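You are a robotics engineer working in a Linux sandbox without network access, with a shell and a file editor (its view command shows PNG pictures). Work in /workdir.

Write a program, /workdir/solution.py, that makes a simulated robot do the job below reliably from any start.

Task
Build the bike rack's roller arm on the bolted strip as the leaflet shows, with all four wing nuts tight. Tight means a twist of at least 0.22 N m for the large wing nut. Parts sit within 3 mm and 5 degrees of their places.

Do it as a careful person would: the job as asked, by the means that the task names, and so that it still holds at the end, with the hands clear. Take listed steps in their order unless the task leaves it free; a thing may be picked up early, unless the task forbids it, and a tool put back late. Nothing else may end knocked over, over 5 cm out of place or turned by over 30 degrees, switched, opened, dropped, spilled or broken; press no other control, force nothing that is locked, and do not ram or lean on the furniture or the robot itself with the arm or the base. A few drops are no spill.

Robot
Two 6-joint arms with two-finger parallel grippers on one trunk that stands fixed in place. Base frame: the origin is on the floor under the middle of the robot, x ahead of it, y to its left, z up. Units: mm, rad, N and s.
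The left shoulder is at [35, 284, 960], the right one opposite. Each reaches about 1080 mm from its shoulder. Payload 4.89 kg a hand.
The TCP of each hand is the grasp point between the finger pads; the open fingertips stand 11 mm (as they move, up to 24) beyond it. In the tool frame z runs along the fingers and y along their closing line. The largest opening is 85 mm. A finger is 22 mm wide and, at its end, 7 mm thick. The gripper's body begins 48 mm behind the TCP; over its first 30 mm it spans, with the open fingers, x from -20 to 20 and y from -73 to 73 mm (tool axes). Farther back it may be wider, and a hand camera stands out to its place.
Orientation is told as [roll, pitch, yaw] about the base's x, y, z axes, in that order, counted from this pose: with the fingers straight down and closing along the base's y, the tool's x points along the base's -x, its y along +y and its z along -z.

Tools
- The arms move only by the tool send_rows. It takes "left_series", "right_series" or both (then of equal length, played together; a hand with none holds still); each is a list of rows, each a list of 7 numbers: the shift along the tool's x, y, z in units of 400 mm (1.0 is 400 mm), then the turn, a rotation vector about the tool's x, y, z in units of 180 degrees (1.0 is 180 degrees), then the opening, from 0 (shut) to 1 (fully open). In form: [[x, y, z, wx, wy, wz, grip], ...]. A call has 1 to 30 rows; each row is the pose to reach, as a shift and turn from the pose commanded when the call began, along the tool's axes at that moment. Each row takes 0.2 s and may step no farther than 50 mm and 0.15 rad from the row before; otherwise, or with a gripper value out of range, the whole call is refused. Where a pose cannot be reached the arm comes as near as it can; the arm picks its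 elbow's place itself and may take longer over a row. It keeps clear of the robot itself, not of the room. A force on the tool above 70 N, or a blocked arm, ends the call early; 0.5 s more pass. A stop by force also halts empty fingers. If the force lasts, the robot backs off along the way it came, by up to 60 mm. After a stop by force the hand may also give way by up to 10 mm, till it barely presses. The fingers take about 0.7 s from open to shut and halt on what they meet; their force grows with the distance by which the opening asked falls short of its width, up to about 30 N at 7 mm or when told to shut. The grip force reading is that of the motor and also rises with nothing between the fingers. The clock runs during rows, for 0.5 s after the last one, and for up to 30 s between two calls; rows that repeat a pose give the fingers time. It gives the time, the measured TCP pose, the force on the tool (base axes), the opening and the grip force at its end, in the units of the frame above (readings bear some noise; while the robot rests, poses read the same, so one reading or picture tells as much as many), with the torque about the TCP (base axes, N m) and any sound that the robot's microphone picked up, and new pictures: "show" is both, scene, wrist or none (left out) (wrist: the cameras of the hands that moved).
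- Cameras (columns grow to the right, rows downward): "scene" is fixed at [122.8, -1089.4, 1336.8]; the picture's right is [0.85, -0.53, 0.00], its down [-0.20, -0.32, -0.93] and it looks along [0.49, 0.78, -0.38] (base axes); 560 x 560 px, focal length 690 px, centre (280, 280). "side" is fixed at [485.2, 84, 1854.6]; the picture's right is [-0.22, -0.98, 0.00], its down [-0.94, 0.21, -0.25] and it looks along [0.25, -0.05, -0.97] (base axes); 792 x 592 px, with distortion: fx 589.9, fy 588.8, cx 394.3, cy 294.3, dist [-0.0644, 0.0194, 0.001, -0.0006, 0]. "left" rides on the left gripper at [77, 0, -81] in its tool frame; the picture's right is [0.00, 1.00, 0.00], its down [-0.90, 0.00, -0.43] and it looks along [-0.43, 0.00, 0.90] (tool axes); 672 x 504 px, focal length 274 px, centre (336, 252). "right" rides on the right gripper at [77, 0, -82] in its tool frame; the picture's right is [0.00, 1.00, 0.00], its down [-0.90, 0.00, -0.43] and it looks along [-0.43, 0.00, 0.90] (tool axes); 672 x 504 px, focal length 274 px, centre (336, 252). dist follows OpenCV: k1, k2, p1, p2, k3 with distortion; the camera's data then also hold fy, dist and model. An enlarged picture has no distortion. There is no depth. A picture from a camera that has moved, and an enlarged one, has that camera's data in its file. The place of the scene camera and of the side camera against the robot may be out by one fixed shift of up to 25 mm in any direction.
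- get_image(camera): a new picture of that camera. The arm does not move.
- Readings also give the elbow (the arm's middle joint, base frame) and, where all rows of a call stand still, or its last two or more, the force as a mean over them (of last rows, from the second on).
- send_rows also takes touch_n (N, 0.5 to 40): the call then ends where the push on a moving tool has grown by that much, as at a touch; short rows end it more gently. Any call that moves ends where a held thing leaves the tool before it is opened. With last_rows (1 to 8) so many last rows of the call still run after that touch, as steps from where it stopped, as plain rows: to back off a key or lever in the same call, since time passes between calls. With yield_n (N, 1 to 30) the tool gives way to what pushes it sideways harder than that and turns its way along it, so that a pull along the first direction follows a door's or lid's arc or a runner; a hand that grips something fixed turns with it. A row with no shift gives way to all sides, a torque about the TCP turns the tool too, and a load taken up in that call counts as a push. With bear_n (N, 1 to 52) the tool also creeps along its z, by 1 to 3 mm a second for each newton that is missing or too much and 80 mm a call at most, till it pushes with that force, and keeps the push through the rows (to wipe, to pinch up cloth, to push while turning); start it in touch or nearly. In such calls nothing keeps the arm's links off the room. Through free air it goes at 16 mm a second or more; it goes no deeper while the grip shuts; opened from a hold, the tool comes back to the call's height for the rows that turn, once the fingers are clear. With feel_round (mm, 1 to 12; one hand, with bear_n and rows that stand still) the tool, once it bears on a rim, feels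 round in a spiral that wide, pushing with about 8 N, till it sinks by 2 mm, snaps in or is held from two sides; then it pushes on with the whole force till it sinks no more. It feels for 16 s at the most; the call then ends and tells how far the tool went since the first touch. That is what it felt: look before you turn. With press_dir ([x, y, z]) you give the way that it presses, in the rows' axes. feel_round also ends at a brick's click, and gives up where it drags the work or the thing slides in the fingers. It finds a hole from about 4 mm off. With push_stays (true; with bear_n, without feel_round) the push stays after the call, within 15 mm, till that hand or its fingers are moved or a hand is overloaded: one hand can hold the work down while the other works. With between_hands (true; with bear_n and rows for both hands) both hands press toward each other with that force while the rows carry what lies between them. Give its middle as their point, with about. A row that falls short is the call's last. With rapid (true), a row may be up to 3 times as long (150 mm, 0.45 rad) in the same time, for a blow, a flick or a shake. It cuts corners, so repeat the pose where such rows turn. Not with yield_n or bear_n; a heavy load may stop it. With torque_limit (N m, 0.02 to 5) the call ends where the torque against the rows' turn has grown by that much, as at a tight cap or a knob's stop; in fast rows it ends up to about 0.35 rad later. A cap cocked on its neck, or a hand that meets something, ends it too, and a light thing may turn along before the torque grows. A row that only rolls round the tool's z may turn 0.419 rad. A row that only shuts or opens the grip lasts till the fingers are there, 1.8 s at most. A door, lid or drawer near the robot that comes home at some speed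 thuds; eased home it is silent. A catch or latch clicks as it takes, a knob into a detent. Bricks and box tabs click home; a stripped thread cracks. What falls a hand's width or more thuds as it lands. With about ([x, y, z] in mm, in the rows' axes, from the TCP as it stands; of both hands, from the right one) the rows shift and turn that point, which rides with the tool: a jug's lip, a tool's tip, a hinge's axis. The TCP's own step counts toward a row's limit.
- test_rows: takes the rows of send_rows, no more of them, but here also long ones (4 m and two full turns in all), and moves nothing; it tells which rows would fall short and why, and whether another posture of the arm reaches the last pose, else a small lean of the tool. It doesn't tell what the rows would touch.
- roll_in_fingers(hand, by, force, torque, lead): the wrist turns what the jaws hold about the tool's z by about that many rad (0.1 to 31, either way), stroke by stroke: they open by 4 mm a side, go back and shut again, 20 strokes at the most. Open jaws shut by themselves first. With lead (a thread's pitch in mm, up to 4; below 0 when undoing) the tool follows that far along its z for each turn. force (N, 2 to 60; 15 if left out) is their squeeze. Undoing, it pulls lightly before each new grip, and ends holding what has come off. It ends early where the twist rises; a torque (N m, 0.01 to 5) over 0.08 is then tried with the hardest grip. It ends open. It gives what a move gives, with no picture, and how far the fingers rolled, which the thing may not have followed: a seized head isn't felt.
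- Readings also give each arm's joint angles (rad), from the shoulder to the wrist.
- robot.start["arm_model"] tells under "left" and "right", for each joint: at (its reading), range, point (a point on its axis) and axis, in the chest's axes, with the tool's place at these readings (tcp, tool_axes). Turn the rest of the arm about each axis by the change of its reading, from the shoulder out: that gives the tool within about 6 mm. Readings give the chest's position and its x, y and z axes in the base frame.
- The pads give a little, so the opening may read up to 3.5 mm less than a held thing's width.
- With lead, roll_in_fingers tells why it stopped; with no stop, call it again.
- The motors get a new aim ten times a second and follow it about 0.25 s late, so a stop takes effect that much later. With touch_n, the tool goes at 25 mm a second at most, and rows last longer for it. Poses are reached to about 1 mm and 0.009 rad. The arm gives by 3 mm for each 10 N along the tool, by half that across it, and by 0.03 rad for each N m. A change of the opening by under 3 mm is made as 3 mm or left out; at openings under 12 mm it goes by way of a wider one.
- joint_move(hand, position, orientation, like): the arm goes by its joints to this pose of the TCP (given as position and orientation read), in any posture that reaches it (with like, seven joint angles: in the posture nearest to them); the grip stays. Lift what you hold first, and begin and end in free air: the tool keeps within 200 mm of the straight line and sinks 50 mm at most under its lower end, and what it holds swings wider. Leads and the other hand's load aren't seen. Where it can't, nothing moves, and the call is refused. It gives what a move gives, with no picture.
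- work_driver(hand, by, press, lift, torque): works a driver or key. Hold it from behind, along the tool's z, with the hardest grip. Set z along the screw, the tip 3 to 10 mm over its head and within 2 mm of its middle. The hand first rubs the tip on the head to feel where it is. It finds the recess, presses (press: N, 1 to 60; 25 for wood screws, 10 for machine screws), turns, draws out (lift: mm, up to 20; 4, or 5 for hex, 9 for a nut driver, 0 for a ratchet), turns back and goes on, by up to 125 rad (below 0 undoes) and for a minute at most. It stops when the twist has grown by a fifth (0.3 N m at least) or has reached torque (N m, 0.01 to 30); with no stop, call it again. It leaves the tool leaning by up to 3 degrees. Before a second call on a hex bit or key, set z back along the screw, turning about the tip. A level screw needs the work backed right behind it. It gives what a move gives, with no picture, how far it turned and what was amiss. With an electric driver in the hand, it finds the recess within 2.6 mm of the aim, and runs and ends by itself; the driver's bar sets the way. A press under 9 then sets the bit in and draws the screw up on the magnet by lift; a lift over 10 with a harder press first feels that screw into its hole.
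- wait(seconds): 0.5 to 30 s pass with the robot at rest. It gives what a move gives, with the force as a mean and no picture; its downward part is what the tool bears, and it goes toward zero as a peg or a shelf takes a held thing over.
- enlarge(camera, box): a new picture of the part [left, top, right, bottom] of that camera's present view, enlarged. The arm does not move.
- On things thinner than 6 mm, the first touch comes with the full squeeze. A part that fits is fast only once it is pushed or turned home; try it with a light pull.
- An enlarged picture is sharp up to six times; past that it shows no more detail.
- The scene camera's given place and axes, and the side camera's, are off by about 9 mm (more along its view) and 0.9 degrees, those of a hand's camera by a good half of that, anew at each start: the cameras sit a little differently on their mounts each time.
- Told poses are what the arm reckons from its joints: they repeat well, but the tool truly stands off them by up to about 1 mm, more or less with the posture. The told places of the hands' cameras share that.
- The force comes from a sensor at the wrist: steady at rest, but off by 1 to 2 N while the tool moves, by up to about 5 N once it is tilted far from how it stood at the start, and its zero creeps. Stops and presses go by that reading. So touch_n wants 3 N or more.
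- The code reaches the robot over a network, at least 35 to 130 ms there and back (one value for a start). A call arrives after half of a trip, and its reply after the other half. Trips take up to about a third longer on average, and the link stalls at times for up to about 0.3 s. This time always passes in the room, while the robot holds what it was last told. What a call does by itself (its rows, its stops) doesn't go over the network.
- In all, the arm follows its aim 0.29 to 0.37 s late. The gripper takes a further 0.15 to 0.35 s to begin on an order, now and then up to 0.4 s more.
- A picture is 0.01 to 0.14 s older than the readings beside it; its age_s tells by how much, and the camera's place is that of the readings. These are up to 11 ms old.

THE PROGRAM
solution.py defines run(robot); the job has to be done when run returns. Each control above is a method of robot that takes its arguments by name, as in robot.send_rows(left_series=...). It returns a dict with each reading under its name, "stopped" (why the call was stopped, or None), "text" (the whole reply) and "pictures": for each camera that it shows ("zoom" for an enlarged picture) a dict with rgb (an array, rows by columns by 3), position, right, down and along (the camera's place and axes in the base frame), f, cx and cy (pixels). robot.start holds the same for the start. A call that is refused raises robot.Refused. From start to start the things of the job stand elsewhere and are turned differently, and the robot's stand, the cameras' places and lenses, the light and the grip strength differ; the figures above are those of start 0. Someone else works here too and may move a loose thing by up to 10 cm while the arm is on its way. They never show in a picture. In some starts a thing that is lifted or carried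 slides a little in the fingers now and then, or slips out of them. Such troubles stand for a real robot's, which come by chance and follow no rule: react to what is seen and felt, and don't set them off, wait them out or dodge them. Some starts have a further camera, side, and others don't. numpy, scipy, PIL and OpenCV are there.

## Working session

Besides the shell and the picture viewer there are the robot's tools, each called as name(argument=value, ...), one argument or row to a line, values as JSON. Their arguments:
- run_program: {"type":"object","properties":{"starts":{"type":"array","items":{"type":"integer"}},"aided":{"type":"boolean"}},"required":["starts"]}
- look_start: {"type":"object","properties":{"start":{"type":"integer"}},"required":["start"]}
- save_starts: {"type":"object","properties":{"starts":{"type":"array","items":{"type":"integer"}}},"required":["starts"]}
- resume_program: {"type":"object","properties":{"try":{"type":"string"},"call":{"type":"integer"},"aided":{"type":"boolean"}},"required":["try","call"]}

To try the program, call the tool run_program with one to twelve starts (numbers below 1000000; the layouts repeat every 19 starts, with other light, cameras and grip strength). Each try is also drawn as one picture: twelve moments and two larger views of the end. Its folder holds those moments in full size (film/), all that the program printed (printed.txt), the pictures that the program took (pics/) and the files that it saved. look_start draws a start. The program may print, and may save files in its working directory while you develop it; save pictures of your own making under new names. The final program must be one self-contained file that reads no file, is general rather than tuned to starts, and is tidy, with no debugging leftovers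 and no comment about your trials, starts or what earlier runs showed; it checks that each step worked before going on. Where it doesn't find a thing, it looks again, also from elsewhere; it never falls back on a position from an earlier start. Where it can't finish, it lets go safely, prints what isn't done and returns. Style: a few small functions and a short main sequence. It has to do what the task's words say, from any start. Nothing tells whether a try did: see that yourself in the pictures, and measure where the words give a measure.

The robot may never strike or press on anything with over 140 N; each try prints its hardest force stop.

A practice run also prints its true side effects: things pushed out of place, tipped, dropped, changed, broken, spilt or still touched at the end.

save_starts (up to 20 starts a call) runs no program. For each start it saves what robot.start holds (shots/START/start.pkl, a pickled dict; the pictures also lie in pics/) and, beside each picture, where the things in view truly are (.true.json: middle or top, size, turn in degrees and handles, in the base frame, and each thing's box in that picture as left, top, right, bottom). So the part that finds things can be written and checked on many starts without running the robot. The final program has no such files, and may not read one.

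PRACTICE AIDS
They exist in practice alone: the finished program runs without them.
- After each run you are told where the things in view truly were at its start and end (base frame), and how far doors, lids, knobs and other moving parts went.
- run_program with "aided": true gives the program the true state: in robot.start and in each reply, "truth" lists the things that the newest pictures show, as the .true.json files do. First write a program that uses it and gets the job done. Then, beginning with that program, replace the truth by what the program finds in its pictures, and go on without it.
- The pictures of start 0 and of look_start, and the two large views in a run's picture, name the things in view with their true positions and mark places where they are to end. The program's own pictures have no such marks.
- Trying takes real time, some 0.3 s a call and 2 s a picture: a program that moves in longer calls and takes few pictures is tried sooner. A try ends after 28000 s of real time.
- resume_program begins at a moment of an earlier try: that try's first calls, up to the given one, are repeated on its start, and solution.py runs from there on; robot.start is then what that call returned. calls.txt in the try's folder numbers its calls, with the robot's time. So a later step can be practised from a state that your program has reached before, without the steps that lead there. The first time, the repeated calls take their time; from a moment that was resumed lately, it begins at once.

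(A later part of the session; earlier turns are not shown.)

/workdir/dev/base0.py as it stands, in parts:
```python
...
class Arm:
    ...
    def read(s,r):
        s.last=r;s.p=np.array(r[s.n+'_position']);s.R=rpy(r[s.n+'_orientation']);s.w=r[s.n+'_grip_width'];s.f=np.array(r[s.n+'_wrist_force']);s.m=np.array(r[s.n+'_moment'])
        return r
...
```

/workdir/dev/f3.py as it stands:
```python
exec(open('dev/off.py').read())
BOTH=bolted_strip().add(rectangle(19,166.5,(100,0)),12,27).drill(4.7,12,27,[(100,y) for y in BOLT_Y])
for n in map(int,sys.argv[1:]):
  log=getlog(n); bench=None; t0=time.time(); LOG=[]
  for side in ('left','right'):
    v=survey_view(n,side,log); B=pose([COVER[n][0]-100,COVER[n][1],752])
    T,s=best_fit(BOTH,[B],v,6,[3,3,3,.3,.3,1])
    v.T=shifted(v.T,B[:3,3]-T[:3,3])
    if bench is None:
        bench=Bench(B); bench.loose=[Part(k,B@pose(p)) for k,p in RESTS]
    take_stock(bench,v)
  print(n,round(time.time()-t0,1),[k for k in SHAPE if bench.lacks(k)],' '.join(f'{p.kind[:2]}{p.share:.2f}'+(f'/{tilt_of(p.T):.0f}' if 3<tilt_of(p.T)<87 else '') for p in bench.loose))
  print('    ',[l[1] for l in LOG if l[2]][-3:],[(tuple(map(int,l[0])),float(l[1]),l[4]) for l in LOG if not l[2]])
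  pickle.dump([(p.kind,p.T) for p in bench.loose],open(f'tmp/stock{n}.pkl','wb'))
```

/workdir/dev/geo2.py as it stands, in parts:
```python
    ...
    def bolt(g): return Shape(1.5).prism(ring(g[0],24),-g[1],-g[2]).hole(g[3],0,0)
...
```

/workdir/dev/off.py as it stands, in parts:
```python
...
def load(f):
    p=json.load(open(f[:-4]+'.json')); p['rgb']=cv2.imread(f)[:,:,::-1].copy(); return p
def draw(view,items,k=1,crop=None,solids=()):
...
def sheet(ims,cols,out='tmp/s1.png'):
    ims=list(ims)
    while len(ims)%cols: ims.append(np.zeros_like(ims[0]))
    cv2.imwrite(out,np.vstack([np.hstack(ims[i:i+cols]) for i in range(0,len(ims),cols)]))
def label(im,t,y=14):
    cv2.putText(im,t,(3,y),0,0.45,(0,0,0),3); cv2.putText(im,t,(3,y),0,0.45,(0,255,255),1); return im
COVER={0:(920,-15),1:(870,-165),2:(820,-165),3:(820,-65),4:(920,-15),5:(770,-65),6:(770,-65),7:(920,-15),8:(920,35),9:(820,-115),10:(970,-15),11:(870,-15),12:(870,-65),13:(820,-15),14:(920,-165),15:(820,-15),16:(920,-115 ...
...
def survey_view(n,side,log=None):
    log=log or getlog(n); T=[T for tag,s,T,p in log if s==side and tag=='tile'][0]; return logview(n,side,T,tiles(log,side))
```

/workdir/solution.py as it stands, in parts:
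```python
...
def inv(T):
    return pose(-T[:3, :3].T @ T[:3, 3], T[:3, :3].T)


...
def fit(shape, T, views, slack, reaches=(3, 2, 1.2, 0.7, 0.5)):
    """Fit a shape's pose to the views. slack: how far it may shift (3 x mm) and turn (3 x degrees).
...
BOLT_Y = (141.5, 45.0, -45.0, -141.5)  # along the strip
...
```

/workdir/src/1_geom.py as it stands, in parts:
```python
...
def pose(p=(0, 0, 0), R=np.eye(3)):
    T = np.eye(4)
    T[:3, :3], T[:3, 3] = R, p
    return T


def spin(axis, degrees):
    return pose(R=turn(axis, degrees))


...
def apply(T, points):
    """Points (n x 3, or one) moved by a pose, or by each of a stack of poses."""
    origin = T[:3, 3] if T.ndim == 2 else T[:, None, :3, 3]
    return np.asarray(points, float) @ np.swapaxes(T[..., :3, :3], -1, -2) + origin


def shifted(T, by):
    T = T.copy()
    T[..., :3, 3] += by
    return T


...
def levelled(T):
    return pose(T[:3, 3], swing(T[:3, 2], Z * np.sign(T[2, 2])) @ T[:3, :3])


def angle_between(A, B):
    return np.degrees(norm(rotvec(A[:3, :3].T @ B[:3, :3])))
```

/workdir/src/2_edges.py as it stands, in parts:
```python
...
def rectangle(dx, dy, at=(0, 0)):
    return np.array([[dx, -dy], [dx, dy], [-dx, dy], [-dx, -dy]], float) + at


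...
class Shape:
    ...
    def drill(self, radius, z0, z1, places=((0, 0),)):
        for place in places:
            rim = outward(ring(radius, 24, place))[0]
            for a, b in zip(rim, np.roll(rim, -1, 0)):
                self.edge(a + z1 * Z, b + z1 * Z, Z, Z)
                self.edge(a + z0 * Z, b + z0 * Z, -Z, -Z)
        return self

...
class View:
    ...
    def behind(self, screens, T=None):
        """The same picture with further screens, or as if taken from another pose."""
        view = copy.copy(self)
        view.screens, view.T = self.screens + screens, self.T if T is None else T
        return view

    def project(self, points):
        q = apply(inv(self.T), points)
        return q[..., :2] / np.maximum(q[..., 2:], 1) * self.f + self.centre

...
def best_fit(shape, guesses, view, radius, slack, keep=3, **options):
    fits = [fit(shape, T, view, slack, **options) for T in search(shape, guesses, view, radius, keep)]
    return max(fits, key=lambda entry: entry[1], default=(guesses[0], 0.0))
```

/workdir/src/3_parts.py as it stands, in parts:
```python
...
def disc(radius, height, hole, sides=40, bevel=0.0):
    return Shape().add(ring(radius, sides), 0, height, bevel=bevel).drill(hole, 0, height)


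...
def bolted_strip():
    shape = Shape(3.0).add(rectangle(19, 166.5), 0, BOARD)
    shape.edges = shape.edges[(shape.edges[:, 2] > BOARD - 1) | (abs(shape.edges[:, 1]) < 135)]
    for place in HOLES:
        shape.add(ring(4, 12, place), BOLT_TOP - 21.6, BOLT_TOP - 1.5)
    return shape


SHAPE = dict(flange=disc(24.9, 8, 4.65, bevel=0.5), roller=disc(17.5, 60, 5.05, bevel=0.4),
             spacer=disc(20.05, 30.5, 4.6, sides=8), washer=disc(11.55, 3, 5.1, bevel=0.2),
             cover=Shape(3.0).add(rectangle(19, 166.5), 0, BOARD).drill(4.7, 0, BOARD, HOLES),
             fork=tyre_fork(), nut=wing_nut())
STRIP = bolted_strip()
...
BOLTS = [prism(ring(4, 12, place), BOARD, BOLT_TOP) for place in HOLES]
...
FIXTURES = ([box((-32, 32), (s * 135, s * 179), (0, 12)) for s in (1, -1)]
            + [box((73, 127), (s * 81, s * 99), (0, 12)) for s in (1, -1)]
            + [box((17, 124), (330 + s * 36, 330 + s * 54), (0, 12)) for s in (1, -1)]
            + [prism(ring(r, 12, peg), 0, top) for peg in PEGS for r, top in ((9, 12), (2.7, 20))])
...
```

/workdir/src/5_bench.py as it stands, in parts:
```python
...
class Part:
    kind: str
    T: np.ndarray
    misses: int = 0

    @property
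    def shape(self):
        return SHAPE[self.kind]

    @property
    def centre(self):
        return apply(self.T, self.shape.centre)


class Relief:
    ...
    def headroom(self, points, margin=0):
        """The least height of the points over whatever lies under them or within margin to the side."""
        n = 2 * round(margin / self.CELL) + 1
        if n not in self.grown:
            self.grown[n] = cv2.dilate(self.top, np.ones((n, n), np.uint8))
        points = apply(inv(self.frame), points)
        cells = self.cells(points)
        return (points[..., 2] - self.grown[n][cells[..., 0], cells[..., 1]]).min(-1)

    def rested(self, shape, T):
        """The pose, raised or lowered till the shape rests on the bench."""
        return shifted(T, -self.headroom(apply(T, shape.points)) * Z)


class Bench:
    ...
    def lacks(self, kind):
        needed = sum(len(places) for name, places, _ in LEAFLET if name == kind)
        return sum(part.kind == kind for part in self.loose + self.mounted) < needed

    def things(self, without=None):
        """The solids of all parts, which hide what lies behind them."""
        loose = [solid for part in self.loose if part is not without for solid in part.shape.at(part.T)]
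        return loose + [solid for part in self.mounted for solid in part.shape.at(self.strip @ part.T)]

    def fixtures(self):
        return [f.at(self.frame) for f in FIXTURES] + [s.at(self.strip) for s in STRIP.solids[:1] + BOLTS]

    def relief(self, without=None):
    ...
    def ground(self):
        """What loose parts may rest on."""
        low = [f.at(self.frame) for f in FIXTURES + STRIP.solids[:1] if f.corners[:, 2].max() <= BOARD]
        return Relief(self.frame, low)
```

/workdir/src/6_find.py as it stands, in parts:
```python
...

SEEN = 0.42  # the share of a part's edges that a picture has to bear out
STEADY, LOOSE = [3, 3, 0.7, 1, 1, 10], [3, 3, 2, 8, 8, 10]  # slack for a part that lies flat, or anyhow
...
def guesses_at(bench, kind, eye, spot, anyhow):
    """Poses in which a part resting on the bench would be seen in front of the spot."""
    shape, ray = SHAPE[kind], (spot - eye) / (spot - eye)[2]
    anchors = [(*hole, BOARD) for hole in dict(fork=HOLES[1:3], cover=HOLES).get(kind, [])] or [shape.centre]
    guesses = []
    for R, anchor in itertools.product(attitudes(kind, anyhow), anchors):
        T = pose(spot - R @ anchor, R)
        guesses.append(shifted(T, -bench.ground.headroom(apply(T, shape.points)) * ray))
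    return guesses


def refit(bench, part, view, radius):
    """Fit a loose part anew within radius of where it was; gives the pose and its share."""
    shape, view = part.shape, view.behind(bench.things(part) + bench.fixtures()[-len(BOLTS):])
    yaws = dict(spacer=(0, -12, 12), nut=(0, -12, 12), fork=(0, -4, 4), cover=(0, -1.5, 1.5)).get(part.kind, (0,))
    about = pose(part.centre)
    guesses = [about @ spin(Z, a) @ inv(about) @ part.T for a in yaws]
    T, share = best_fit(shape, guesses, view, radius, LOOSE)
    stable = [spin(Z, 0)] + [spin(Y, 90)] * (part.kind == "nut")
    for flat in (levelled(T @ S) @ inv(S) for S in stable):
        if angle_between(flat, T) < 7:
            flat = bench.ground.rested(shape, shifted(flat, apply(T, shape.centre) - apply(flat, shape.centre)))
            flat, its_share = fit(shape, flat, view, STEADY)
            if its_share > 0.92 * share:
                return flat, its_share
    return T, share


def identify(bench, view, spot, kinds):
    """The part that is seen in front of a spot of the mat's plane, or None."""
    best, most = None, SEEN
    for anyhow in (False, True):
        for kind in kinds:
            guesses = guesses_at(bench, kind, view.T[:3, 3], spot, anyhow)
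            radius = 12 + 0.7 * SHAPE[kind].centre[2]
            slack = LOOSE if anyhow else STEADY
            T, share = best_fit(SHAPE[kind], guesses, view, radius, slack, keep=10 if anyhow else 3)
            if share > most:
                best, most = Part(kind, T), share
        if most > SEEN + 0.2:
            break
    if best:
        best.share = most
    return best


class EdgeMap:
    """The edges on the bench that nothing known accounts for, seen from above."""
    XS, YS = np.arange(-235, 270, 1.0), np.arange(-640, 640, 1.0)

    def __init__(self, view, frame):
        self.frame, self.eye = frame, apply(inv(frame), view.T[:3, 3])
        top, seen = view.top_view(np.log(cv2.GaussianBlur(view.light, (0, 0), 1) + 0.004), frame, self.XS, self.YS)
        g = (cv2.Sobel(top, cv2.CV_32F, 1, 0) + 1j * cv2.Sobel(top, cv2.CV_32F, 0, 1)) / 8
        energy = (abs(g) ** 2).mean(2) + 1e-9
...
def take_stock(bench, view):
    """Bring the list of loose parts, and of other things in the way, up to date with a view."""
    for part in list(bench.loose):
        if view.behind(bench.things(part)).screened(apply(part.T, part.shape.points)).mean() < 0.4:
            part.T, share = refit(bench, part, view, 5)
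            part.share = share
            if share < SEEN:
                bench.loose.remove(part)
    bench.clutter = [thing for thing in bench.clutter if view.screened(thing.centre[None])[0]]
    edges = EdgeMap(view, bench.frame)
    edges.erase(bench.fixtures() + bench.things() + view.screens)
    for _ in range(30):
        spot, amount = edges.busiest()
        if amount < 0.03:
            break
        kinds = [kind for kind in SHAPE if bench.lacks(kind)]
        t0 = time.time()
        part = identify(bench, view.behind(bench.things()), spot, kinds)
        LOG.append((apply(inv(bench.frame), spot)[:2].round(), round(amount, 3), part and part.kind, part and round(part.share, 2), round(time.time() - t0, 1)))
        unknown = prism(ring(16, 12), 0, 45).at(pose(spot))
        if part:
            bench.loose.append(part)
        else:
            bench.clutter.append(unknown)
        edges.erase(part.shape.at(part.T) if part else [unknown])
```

```bash
cd /workdir; python3 - <<'E'
s=open('src/3_parts.py').read()
s=s.replace("washer=disc(11.55, 3, 5.1, bevel=0.2)","washer=disc(11.4, 3, 5.05, bevel=0.1)").replace("roller=disc(17.5, 60, 5.05, bevel=0.4)","roller=disc(16.95, 60, 5.6, bevel=0.1)")
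open('src/3_parts.py','w').write(s)
s=open('src/6_find.py').read()
a=s.index('def refit'); b=s.index('class EdgeMap')
s=s[:a]+'''def refit(bench, part, view, radius):
    """Fit a loose part anew within radius of where it was; gives the pose and its share."""
    shape, view = part.shape, view.behind(bench.things(part) + bench.bolts())
    yaws = dict(spacer=(0, -12, 12), nut=(0, -12, 12), fork=(0, -4, 4), cover=(0, -1.5, 1.5)).get(part.kind, (0,))
    guesses = [pose(part.centre) @ spin(Z, a) @ pose(-part.centre) @ part.T for a in yaws]
    T, share = best_fit(shape, guesses, view, radius, LOOSE, least=0.4)
    for side in [np.eye(4)] + [spin(Y, 90)] * (part.kind == "nut"):
        flat = levelled(T @ side) @ inv(side)
        if angle_between(flat, T) < 14:
            flat = shifted(flat, apply(T, shape.centre) - apply(flat, shape.centre))
            flat = bench.ground.rested(shape, flat, view.T[:3, 3])
            flat, its_share = fit(shape, flat, view, STEADY, least=0.4)
            if its_share > 0.85 * share:
                return flat, its_share
    return T, share


def identify(bench, view, spot, kinds, thorough):
    """The part that is seen in front of a spot of the mat's plane, or None."""
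    best, most = None, SEEN
    for anyhow in (False, True)[:1 + thorough]:
        for kind in kinds:
            guesses = guesses_at(bench, kind, view.T[:3, 3], spot, anyhow)
            radius, slack = 12 + 0.7 * SHAPE[kind].centre[2], LOOSE if anyhow else STEADY
            T, share = best_fit(SHAPE[kind], guesses, view, radius, slack, 12 if anyhow else 4, least=0.8)
            LOG.append((kind, anyhow, round(share, 2)))
            if share - 0.05 * anyhow > most:
                best, most = Part(kind, T), share
        if most > SURE:
            break
    if best:
        best.share = most
    return best


'''+s[b:]
s=s.replace("SEEN = 0.42  # the share of a part's edges that a picture has to bear out","SEEN, SURE = 0.42, 0.6  # shares of a part's edges that a picture bears out")
s=s.replace('''    shape, ray = SHAPE[kind], (spot - eye) / (spot - eye)[2]
''','''    shape = SHAPE[kind]
''')
s=s.replace('''    guesses = []
    for R, anchor in itertools.product(attitudes(kind, anyhow), anchors):
        T = pose(spot - R @ anchor, R)
        guesses.append(shifted(T, -bench.ground.headroom(apply(T, shape.points)) * ray))
    return guesses
''','''    return [bench.ground.rested(shape, pose(spot - R @ anchor, R), eye)
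            for R in attitudes(kind, anyhow) for anchor in anchors]
''')
s=s.replace('''        part = identify(bench, view.behind(bench.things()), spot, kinds)
        LOG.append((apply(inv(bench.frame), spot)[:2].round(), round(amount, 3), part and part.kind, part and round(part.share, 2), round(time.time() - t0, 1)))
''','''        uneven = bench.ground.headroom(spot[None], 36) < bench.ground.headroom(spot[None], -36) - 5
        part = identify(bench, view.behind(bench.things()), spot, kinds, amount > 0.09 and uneven)
        LOG.append((apply(inv(bench.frame), spot)[:2].round(), round(float(amount), 3), part and part.kind, part and round(part.share, 2), round(time.time() - t0, 1)))
''')
open('src/6_find.py','w').write(s)
s=open('src/5_bench.py').read()
s=s.replace('''        n = 2 * round(margin / self.CELL) + 1
        if n not in self.grown:
            self.grown[n] = cv2.dilate(self.top, np.ones((n, n), np.uint8))
''','''        n = 2 * round(margin / self.CELL) + 1
        if n not in self.grown:
            self.grown[n] = (cv2.dilate if n > 0 else cv2.erode)(self.top, np.ones((abs(n), abs(n)), np.uint8))
''')
s=s.replace('''    def rested(self, shape, T):
        """The pose, raised or lowered till the shape rests on the bench."""
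        return shifted(T, -self.headroom(apply(T, shape.points)) * Z)
''','''    def rested(self, shape, T, eye):
        """The pose, moved along the line of sight till the shape rests on the bench."""
        ray = apply(T, shape.centre) - eye
        return shifted(T, -self.headroom(apply(T, shape.points)) * ray / ray[2])
''')
s=s.replace('''    def fixtures(self):
        return [f.at(self.frame) for f in FIXTURES] + [s.at(self.strip) for s in STRIP.solids[:1] + BOLTS]
''','''    def bolts(self):
        return [bolt.at(self.strip) for bolt in BOLTS]

    def fixtures(self):
        return [f.at(self.frame) for f in FIXTURES] + [STRIP.solids[0].at(self.strip)] + self.bolts()
''')
open('src/5_bench.py','w').write(s)
s=open('dev/f3.py').read()
s=s.replace("  print('    ',[l[1] for l in LOG if l[2]][-3:],[(tuple(map(int,l[0])),float(l[1]),l[4]) for l in LOG if not l[2]])",
"""  cur=[]
  for l in LOG:
    if len(l)==3: cur.append(l)
    else:
      top=sorted(cur,key=lambda c:-c[2])[:2]; cur=[]
      if os.environ.get('V') or (l[2] and (l[3]<.6 or top[1][2]>.45 if len(top)>1 else 0)) or (not l[2] and l[1]>.06 and abs(l[0][1])<500): print('     ',l[0],l[1],l[2],[(c[0][:2],int(c[1]),float(c[2])) for c in top],l[4])""")
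open('dev/f3.py','w').write(s)
E
export OMP_NUM_THREADS=1; (python3 dev/f3.py 5 11 0 1 > tmp/a.txt & python3 dev/f3.py 17 4 7 9 > tmp/b.txt; wait); cat tmp/a.txt tmp/b.txt
```

```text
5 3.2 [] co0.88 fo0.79 wa0.89 wa0.86 wa0.81 wa0.77 ro0.83 ro0.77 fl0.70 fl0.72 fl0.74 fl0.75 nu0.61 nu0.73 nu0.77 nu0.66 sp0.75 sp0.84 sp0.79 sp0.82
      [-234.  168.] 0.089 None [('sp', 0, 0.17), ('fl', 0, 0.11)] 0.1
11 7.5 ['flange'] co0.87 fo0.76 wa0.89 wa0.87 wa0.81 wa0.78 ro0.74 ro0.60 fl0.68 fl0.63 nu0.73 nu0.79 nu0.61 sp0.81 sp0.87 sp0.82 nu0.52 sp0.81
      [-57. 462.] 0.089 None [('fl', 0, 0.25), ('nu', 0, 0.23)] 0.2
      [-156.  435.] 0.078 None [('sp', 0, 0.26), ('nu', 0, 0.17)] 0.2
      [-21. 456.] 0.064 None [('nu', 0, 0.21), ('sp', 0, 0.17)] 0.2
      [  12. -471.] 0.142 nut [('nu', 1, 0.52), ('nu', 0, 0.37)] 4.0
0 6.6 [] co0.89 fo0.80 wa0.88 wa0.86 wa0.81 wa0.76 ro0.77 ro0.84 fl0.68 fl0.71 fl0.74/27 fl0.76 nu0.64 nu0.61 nu0.69 nu0.79 sp0.84 sp0.83 sp0.77 sp0.84
      [-132.  -39.] 0.089 None [('nu', 0, 0.26), ('sp', 0, 0.13)] 0.1
1 3.3 ['flange'] co0.88 fo0.78 wa0.89 wa0.87 wa0.82 wa0.76 ro0.78 ro0.78 fl0.68 fl0.76 fl0.72 nu0.66 nu0.68 nu0.64 sp0.86 sp0.85 sp0.81 nu0.81 sp0.77
      [ 54. 435.] 0.067 None [('fl', 0, 0.33), ('sp', 0, 0.29)] 0.2
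17 10.2 [] co0.88 fo0.79 wa0.88 wa0.85 wa0.81 wa0.75 ro0.83 ro0.81 fl0.66 fl0.67 fl0.71 fl0.69 sp0.45 sp0.51 nu0.60 nu0.64 nu0.63/45 sp0.83 sp0.82 nu0.55
      [-117.  240.] 0.046 spacer [('sp', 0, 0.45), ('nu', 0, 0.17)] 0.1
      [144. 513.] 0.035 spacer [('sp', 0, 0.51), ('nu', 0, 0.23)] 0.1
      [ -72. -216.] 0.237 None [('nu', 0, 0.41)] 0.1
      [  12. -444.] 0.201 nut [('nu', 0, 0.55), ('nu', 1, 0.55)] 3.6
      [ 114. -360.] 0.121 None [] 0.0
4 3.5 [] co0.89 fo0.78 wa0.89 wa0.87 wa0.81 wa0.77 ro0.86 ro0.76 fl0.67 fl0.64 fl0.60 fl0.68 sp0.44/86 nu0.61 nu0.67 nu0.89 nu0.66 sp0.81 sp0.78/28 sp0.79
      [-60. 504.] 0.046 spacer [('sp', 0, 0.44), ('nu', 0, 0.17)] 0.1
      [ 102. -459.] 0.149 None [] 0.0
      [  78. -441.] 0.073 None [] 0.0
7 18.1 [] co0.90 fo0.80 wa0.88 wa0.87 wa0.81 wa0.75 ro0.82 ro0.74 fl0.65 fl0.69 fl0.70 fl0.72/22 nu0.60 nu0.69 nu0.64/83 sp0.86 sp0.78 sp0.83 nu0.58 sp0.81
      [-105.  459.] 0.116 None [('sp', 1, 0.28), ('nu', 1, 0.25)] 3.8
      [-126. -441.] 0.195 nut [('nu', 1, 0.59), ('nu', 0, 0.58)] 3.7
9 3.4 [] co0.89 fo0.79 wa0.89 wa0.88 wa0.81 wa0.74 ro0.68 ro0.80 fl0.66 fl0.69 fl0.71 fl0.65 sp0.43 nu0.67 nu0.61 nu0.79 nu0.77 sp0.82 sp0.79 sp0.60/27
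      [204. 429.] 0.105 None [('sp', 0, 0.21), ('nu', 0, 0.17)] 0.1
      [132. 510.] 0.062 spacer [('sp', 0, 0.43), ('nu', 0, 0.18)] 0.1
      [-210. -186.] 0.182 spacer [('sp', 1, 0.6), ('sp', 0, 0.46)] 0.5
      [ 135. -321.] 0.109 None [] 0.0
```

```bash
cd /workdir; python3 - <<'E'
s=open('src/6_find.py').read()
s=s.replace("radius, slack = 12 + 0.7 * SHAPE[kind].centre[2], LOOSE if anyhow else STEADY","radius, slack = dict(flange=28, roller=34, spacer=24).get(kind, 16), LOOSE if anyhow else STEADY")
s=s.replace('''                best, most = Part(kind, T), share
        if most > SURE:
            break
    if best:
        best.share = most
    return best''','''                best, most = Part(kind, T, share), share
        if most > SURE:
            break
    return best''')
s=s.replace('''            part.T, share = refit(bench, part, view, 5)
            part.share = share
            if share < SEEN:''','''            part.T, part.share = refit(bench, part, view, 5)
            if part.share < SEEN:''')
s=s.replace("amount > 0.09 and uneven","uneven").replace("if amount < 0.03:","if amount < 0.045:")
s=s.replace('''        for kind in kinds:
            guesses''','''        for kind in kinds:
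            if anyhow and kind == "nut" and best and best.kind != kind and most > SURE:
                continue
            guesses''')
open('src/6_find.py','w').write(s)
s=open('src/5_bench.py').read()
s=s.replace("    misses: int = 0\n","    share: float = 1.0  # how well the last picture bore it out\n    misses: int = 0\n")
s=s.replace("sum(part.kind == kind for part in self.loose + self.mounted) < needed","sum(part.kind == kind and part.share > SURE for part in self.loose + self.mounted) < needed")
open('src/5_bench.py','w').write(s)
s=open('dev/f3.py').read()
s=s.replace("if os.environ.get('V') or (l[2] and (l[3]<.6 or top[1][2]>.45 if len(top)>1 else 0)) or (not l[2] and l[1]>.06 and abs(l[0][1])<500)","if os.environ.get('V') or (l[2] and l[3]<.58) or (not l[2] and l[1]>.1 and abs(l[0][1])<500)")
s=s.replace("for p in bench.loose))","for p in bench.loose[6:]))")
open('dev/f3.py','w').write(s)
E
export OMP_NUM_THREADS=1; (python3 dev/f3.py 0 1 2 3 4 5 7 8 > tmp/a.txt & python3 dev/f3.py 9 10 11 13 14 15 17 18 > tmp/b.txt; wait); cat tmp/a.txt tmp/b.txt
```

```text
0 3.9 [] ro0.77 ro0.84 fl0.68 fl0.71 fl0.74/27 fl0.76 nu0.64 nu0.61 nu0.69 nu0.79 sp0.84 sp0.83 sp0.77 sp0.84
1 3.0 [] ro0.78 ro0.78 fl0.68 fl0.76 fl0.72 fl0.80 nu0.66 nu0.68 nu0.64 sp0.86 sp0.85 sp0.81 nu0.81 sp0.77
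2 6.3 ['nut'] ro0.79 ro0.83 fl0.67 fl0.74 fl0.78 fl0.76 sp0.44 nu0.66 nu0.69 nu0.65 sp0.79 sp0.83 sp0.85/4 nu0.55 sp0.82
      [207. 423.] 0.153 None [('sp', 0, 0.28), ('fl', 0, 0.18)] 0.1
      [204. 510.] 0.051 spacer [('sp', 0, 0.44), ('nu', 0, 0.21)] 0.1
      [ -18. -438.] 0.154 nut [('nu', 0, 0.55), ('nu', 1, 0.55)] 3.0
3 2.5 ['flange'] ro0.82 ro0.63 fl0.58 fl0.63 fl0.65 fl0.75 nu0.66 nu0.82 nu0.65 nu0.79 sp0.85 sp0.83 sp0.85 sp0.81
      [ 213. -441.] 0.127 None [('fl', 0, 0.18)] 0.0
4 6.3 [] ro0.86 ro0.76 fl0.67 fl0.64 sp0.52/75 fl0.60 fl0.68 sp0.50/86 nu0.61 nu0.67 nu0.89 nu0.66 sp0.81 sp0.78/28 sp0.79 sp0.87
      [-213.  240.] 0.06 spacer [('sp', 1, 0.52), ('fl', 1, 0.45)] 3.2
      [-60. 504.] 0.046 spacer [('sp', 0, 0.5), ('nu', 0, 0.15)] 0.1
5 2.6 [] ro0.83 ro0.77 fl0.70 fl0.72 fl0.74 fl0.75 nu0.61 nu0.73 nu0.77 nu0.66 sp0.75 sp0.84 sp0.79 sp0.82
7 9.8 ['nut'] ro0.82 ro0.74 fl0.65 fl0.71/22 fl0.69 fl0.70 nu0.60 nu0.69 nu0.64/83 sp0.86 sp0.78 sp0.83 nu0.58 sp0.81
8 6.5 ['nut'] ro0.78 ro0.63/6 fl0.70 fl0.67 fl0.76 fl0.73 nu0.67 nu0.63 nu0.73 sp0.87 sp0.88 sp0.84 sp0.90
      [ 111. -357.] 0.112 None [('nu', 1, 0.44), ('nu', 0, 0.34)] 2.5
9 3.9 ['spacer'] ro0.68 ro0.80 fl0.66 fl0.69 fl0.71 fl0.74 sp0.43 nu0.67 nu0.61 nu0.79 nu0.77 sp0.82 sp0.79 sp0.60/27 sp0.87
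      [204. 429.] 0.105 None [('sp', 0, 0.22), ('nu', 0, 0.17)] 0.1
      [132. 510.] 0.062 spacer [('sp', 0, 0.43), ('nu', 0, 0.18)] 0.1
10 6.4 ['nut'] ro0.83 ro0.78 fl0.72 fl0.65 fl0.66 fl0.79 nu0.63 nu0.72 sp0.77 sp0.86 sp0.81 nu0.55 nu0.63 sp0.83
      [ -78. -438.] 0.156 nut [('nu', 0, 0.55), ('nu', 1, 0.55)] 3.0
11 8.7 ['roller', 'nut'] ro0.74 ro0.60 fl0.68 fl0.69/28 fl0.63 fl0.62 nu0.73 nu0.79 nu0.61 sp0.81 sp0.87 sp0.82 nu0.52 sp0.81
      [  12. -471.] 0.142 nut [('nu', 1, 0.52), ('nu', 0, 0.37)] 3.3
13 10.1 ['nut'] ro0.85 ro0.65 fl0.70/29 fl0.60 fl0.66 fl0.69/12 nu0.65 nu0.65 nu0.73 sp0.85 sp0.85 sp0.84 sp0.80
      [-195.  -81.] 0.166 None [('sp', 1, 0.45), ('nu', 1, 0.4)] 3.0
14 10.4 ['nut'] ro0.92 ro0.83 fl0.75/21 fl0.72 fl0.75 fl0.61 sp0.48 nu0.67 nu0.70 sp0.85 sp0.83 sp0.80 nu0.66 sp0.89/26
      [135. 510.] 0.046 spacer [('sp', 0, 0.48), ('nu', 0, 0.17)] 0.1
      [ -48. -363.] 0.261 None [('nu', 0, 0.34), ('sp', 0, 0.2)] 0.1
15 5.6 ['nut'] ro0.92 ro0.81 fl0.75 fl0.65 fl0.78 fl0.80 nu0.66 nu0.79 nu0.65 sp0.79 sp0.83 sp0.82 sp0.78
      [   0. -435.] 0.135 None [('nu', 1, 0.38), ('nu', 0, 0.33)] 2.5
17 9.4 ['nut'] ro0.83 ro0.81 fl0.66 fl0.67 fl0.71 fl0.69 sp0.45 nu0.60 nu0.64 nu0.63/45 sp0.83 sp0.82 sp0.93 nu0.55 sp0.85
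      [-117.  240.] 0.046 spacer [('sp', 0, 0.45), ('nu', 0, 0.19)] 0.1
      [  12. -444.] 0.201 nut [('nu', 0, 0.55), ('nu', 1, 0.55)] 3.2
18 3.3 [] ro0.79 ro0.83 fl0.71 fl0.77/12 fl0.82 fl0.79 sp0.44 nu0.62 nu0.76 nu0.64 nu0.70 sp0.84 sp0.93 sp0.80 sp0.85
      [132. 510.] 0.062 spacer [('sp', 0, 0.44), ('nu', 0, 0.17)] 0.1
```

```bash
cd /workdir; cat > dev/f7.py <<'E'
exec(open('dev/off.py').read())
BOTH=bolted_strip().add(rectangle(19,166.5,(100,0)),12,27).drill(4.7,12,27,[(100,y) for y in BOLT_Y])
ims=[]
for n,x,y in [(8,111,-357),(13,-195,-81),(14,-48,-363),(15,0,-435),(11,12,-471),(17,12,-444),(17,-200,-190),(2,-18,-438),(10,-78,-438),(7,-126,-441),(4,-213,240),(11,-45,462)]:
    side='left' if y>0 else 'right'
    v=survey_view(n,side); B=pose([COVER[n][0]-100,COVER[n][1],752])
    T,s=best_fit(BOTH,[B],v,6,[3,3,3,.3,.3,1]); v.T=shifted(v.T,B[:3,3]-T[:3,3])
    P=pickle.load(open(f'tmp/stock{n}.pkl','rb')); c=v.project(apply(B,[x,y,0]))
    im=draw(v,[(SHAPE[k],T) for k,T in P],2)
    ims.append(label(cv2.getRectSubPix(im,(300,300),tuple(map(float,c*2))),f'{n} {x},{y}'))
sheet(ims,4)
E
python3 dev/f7.py
```

```text
(no output)
```

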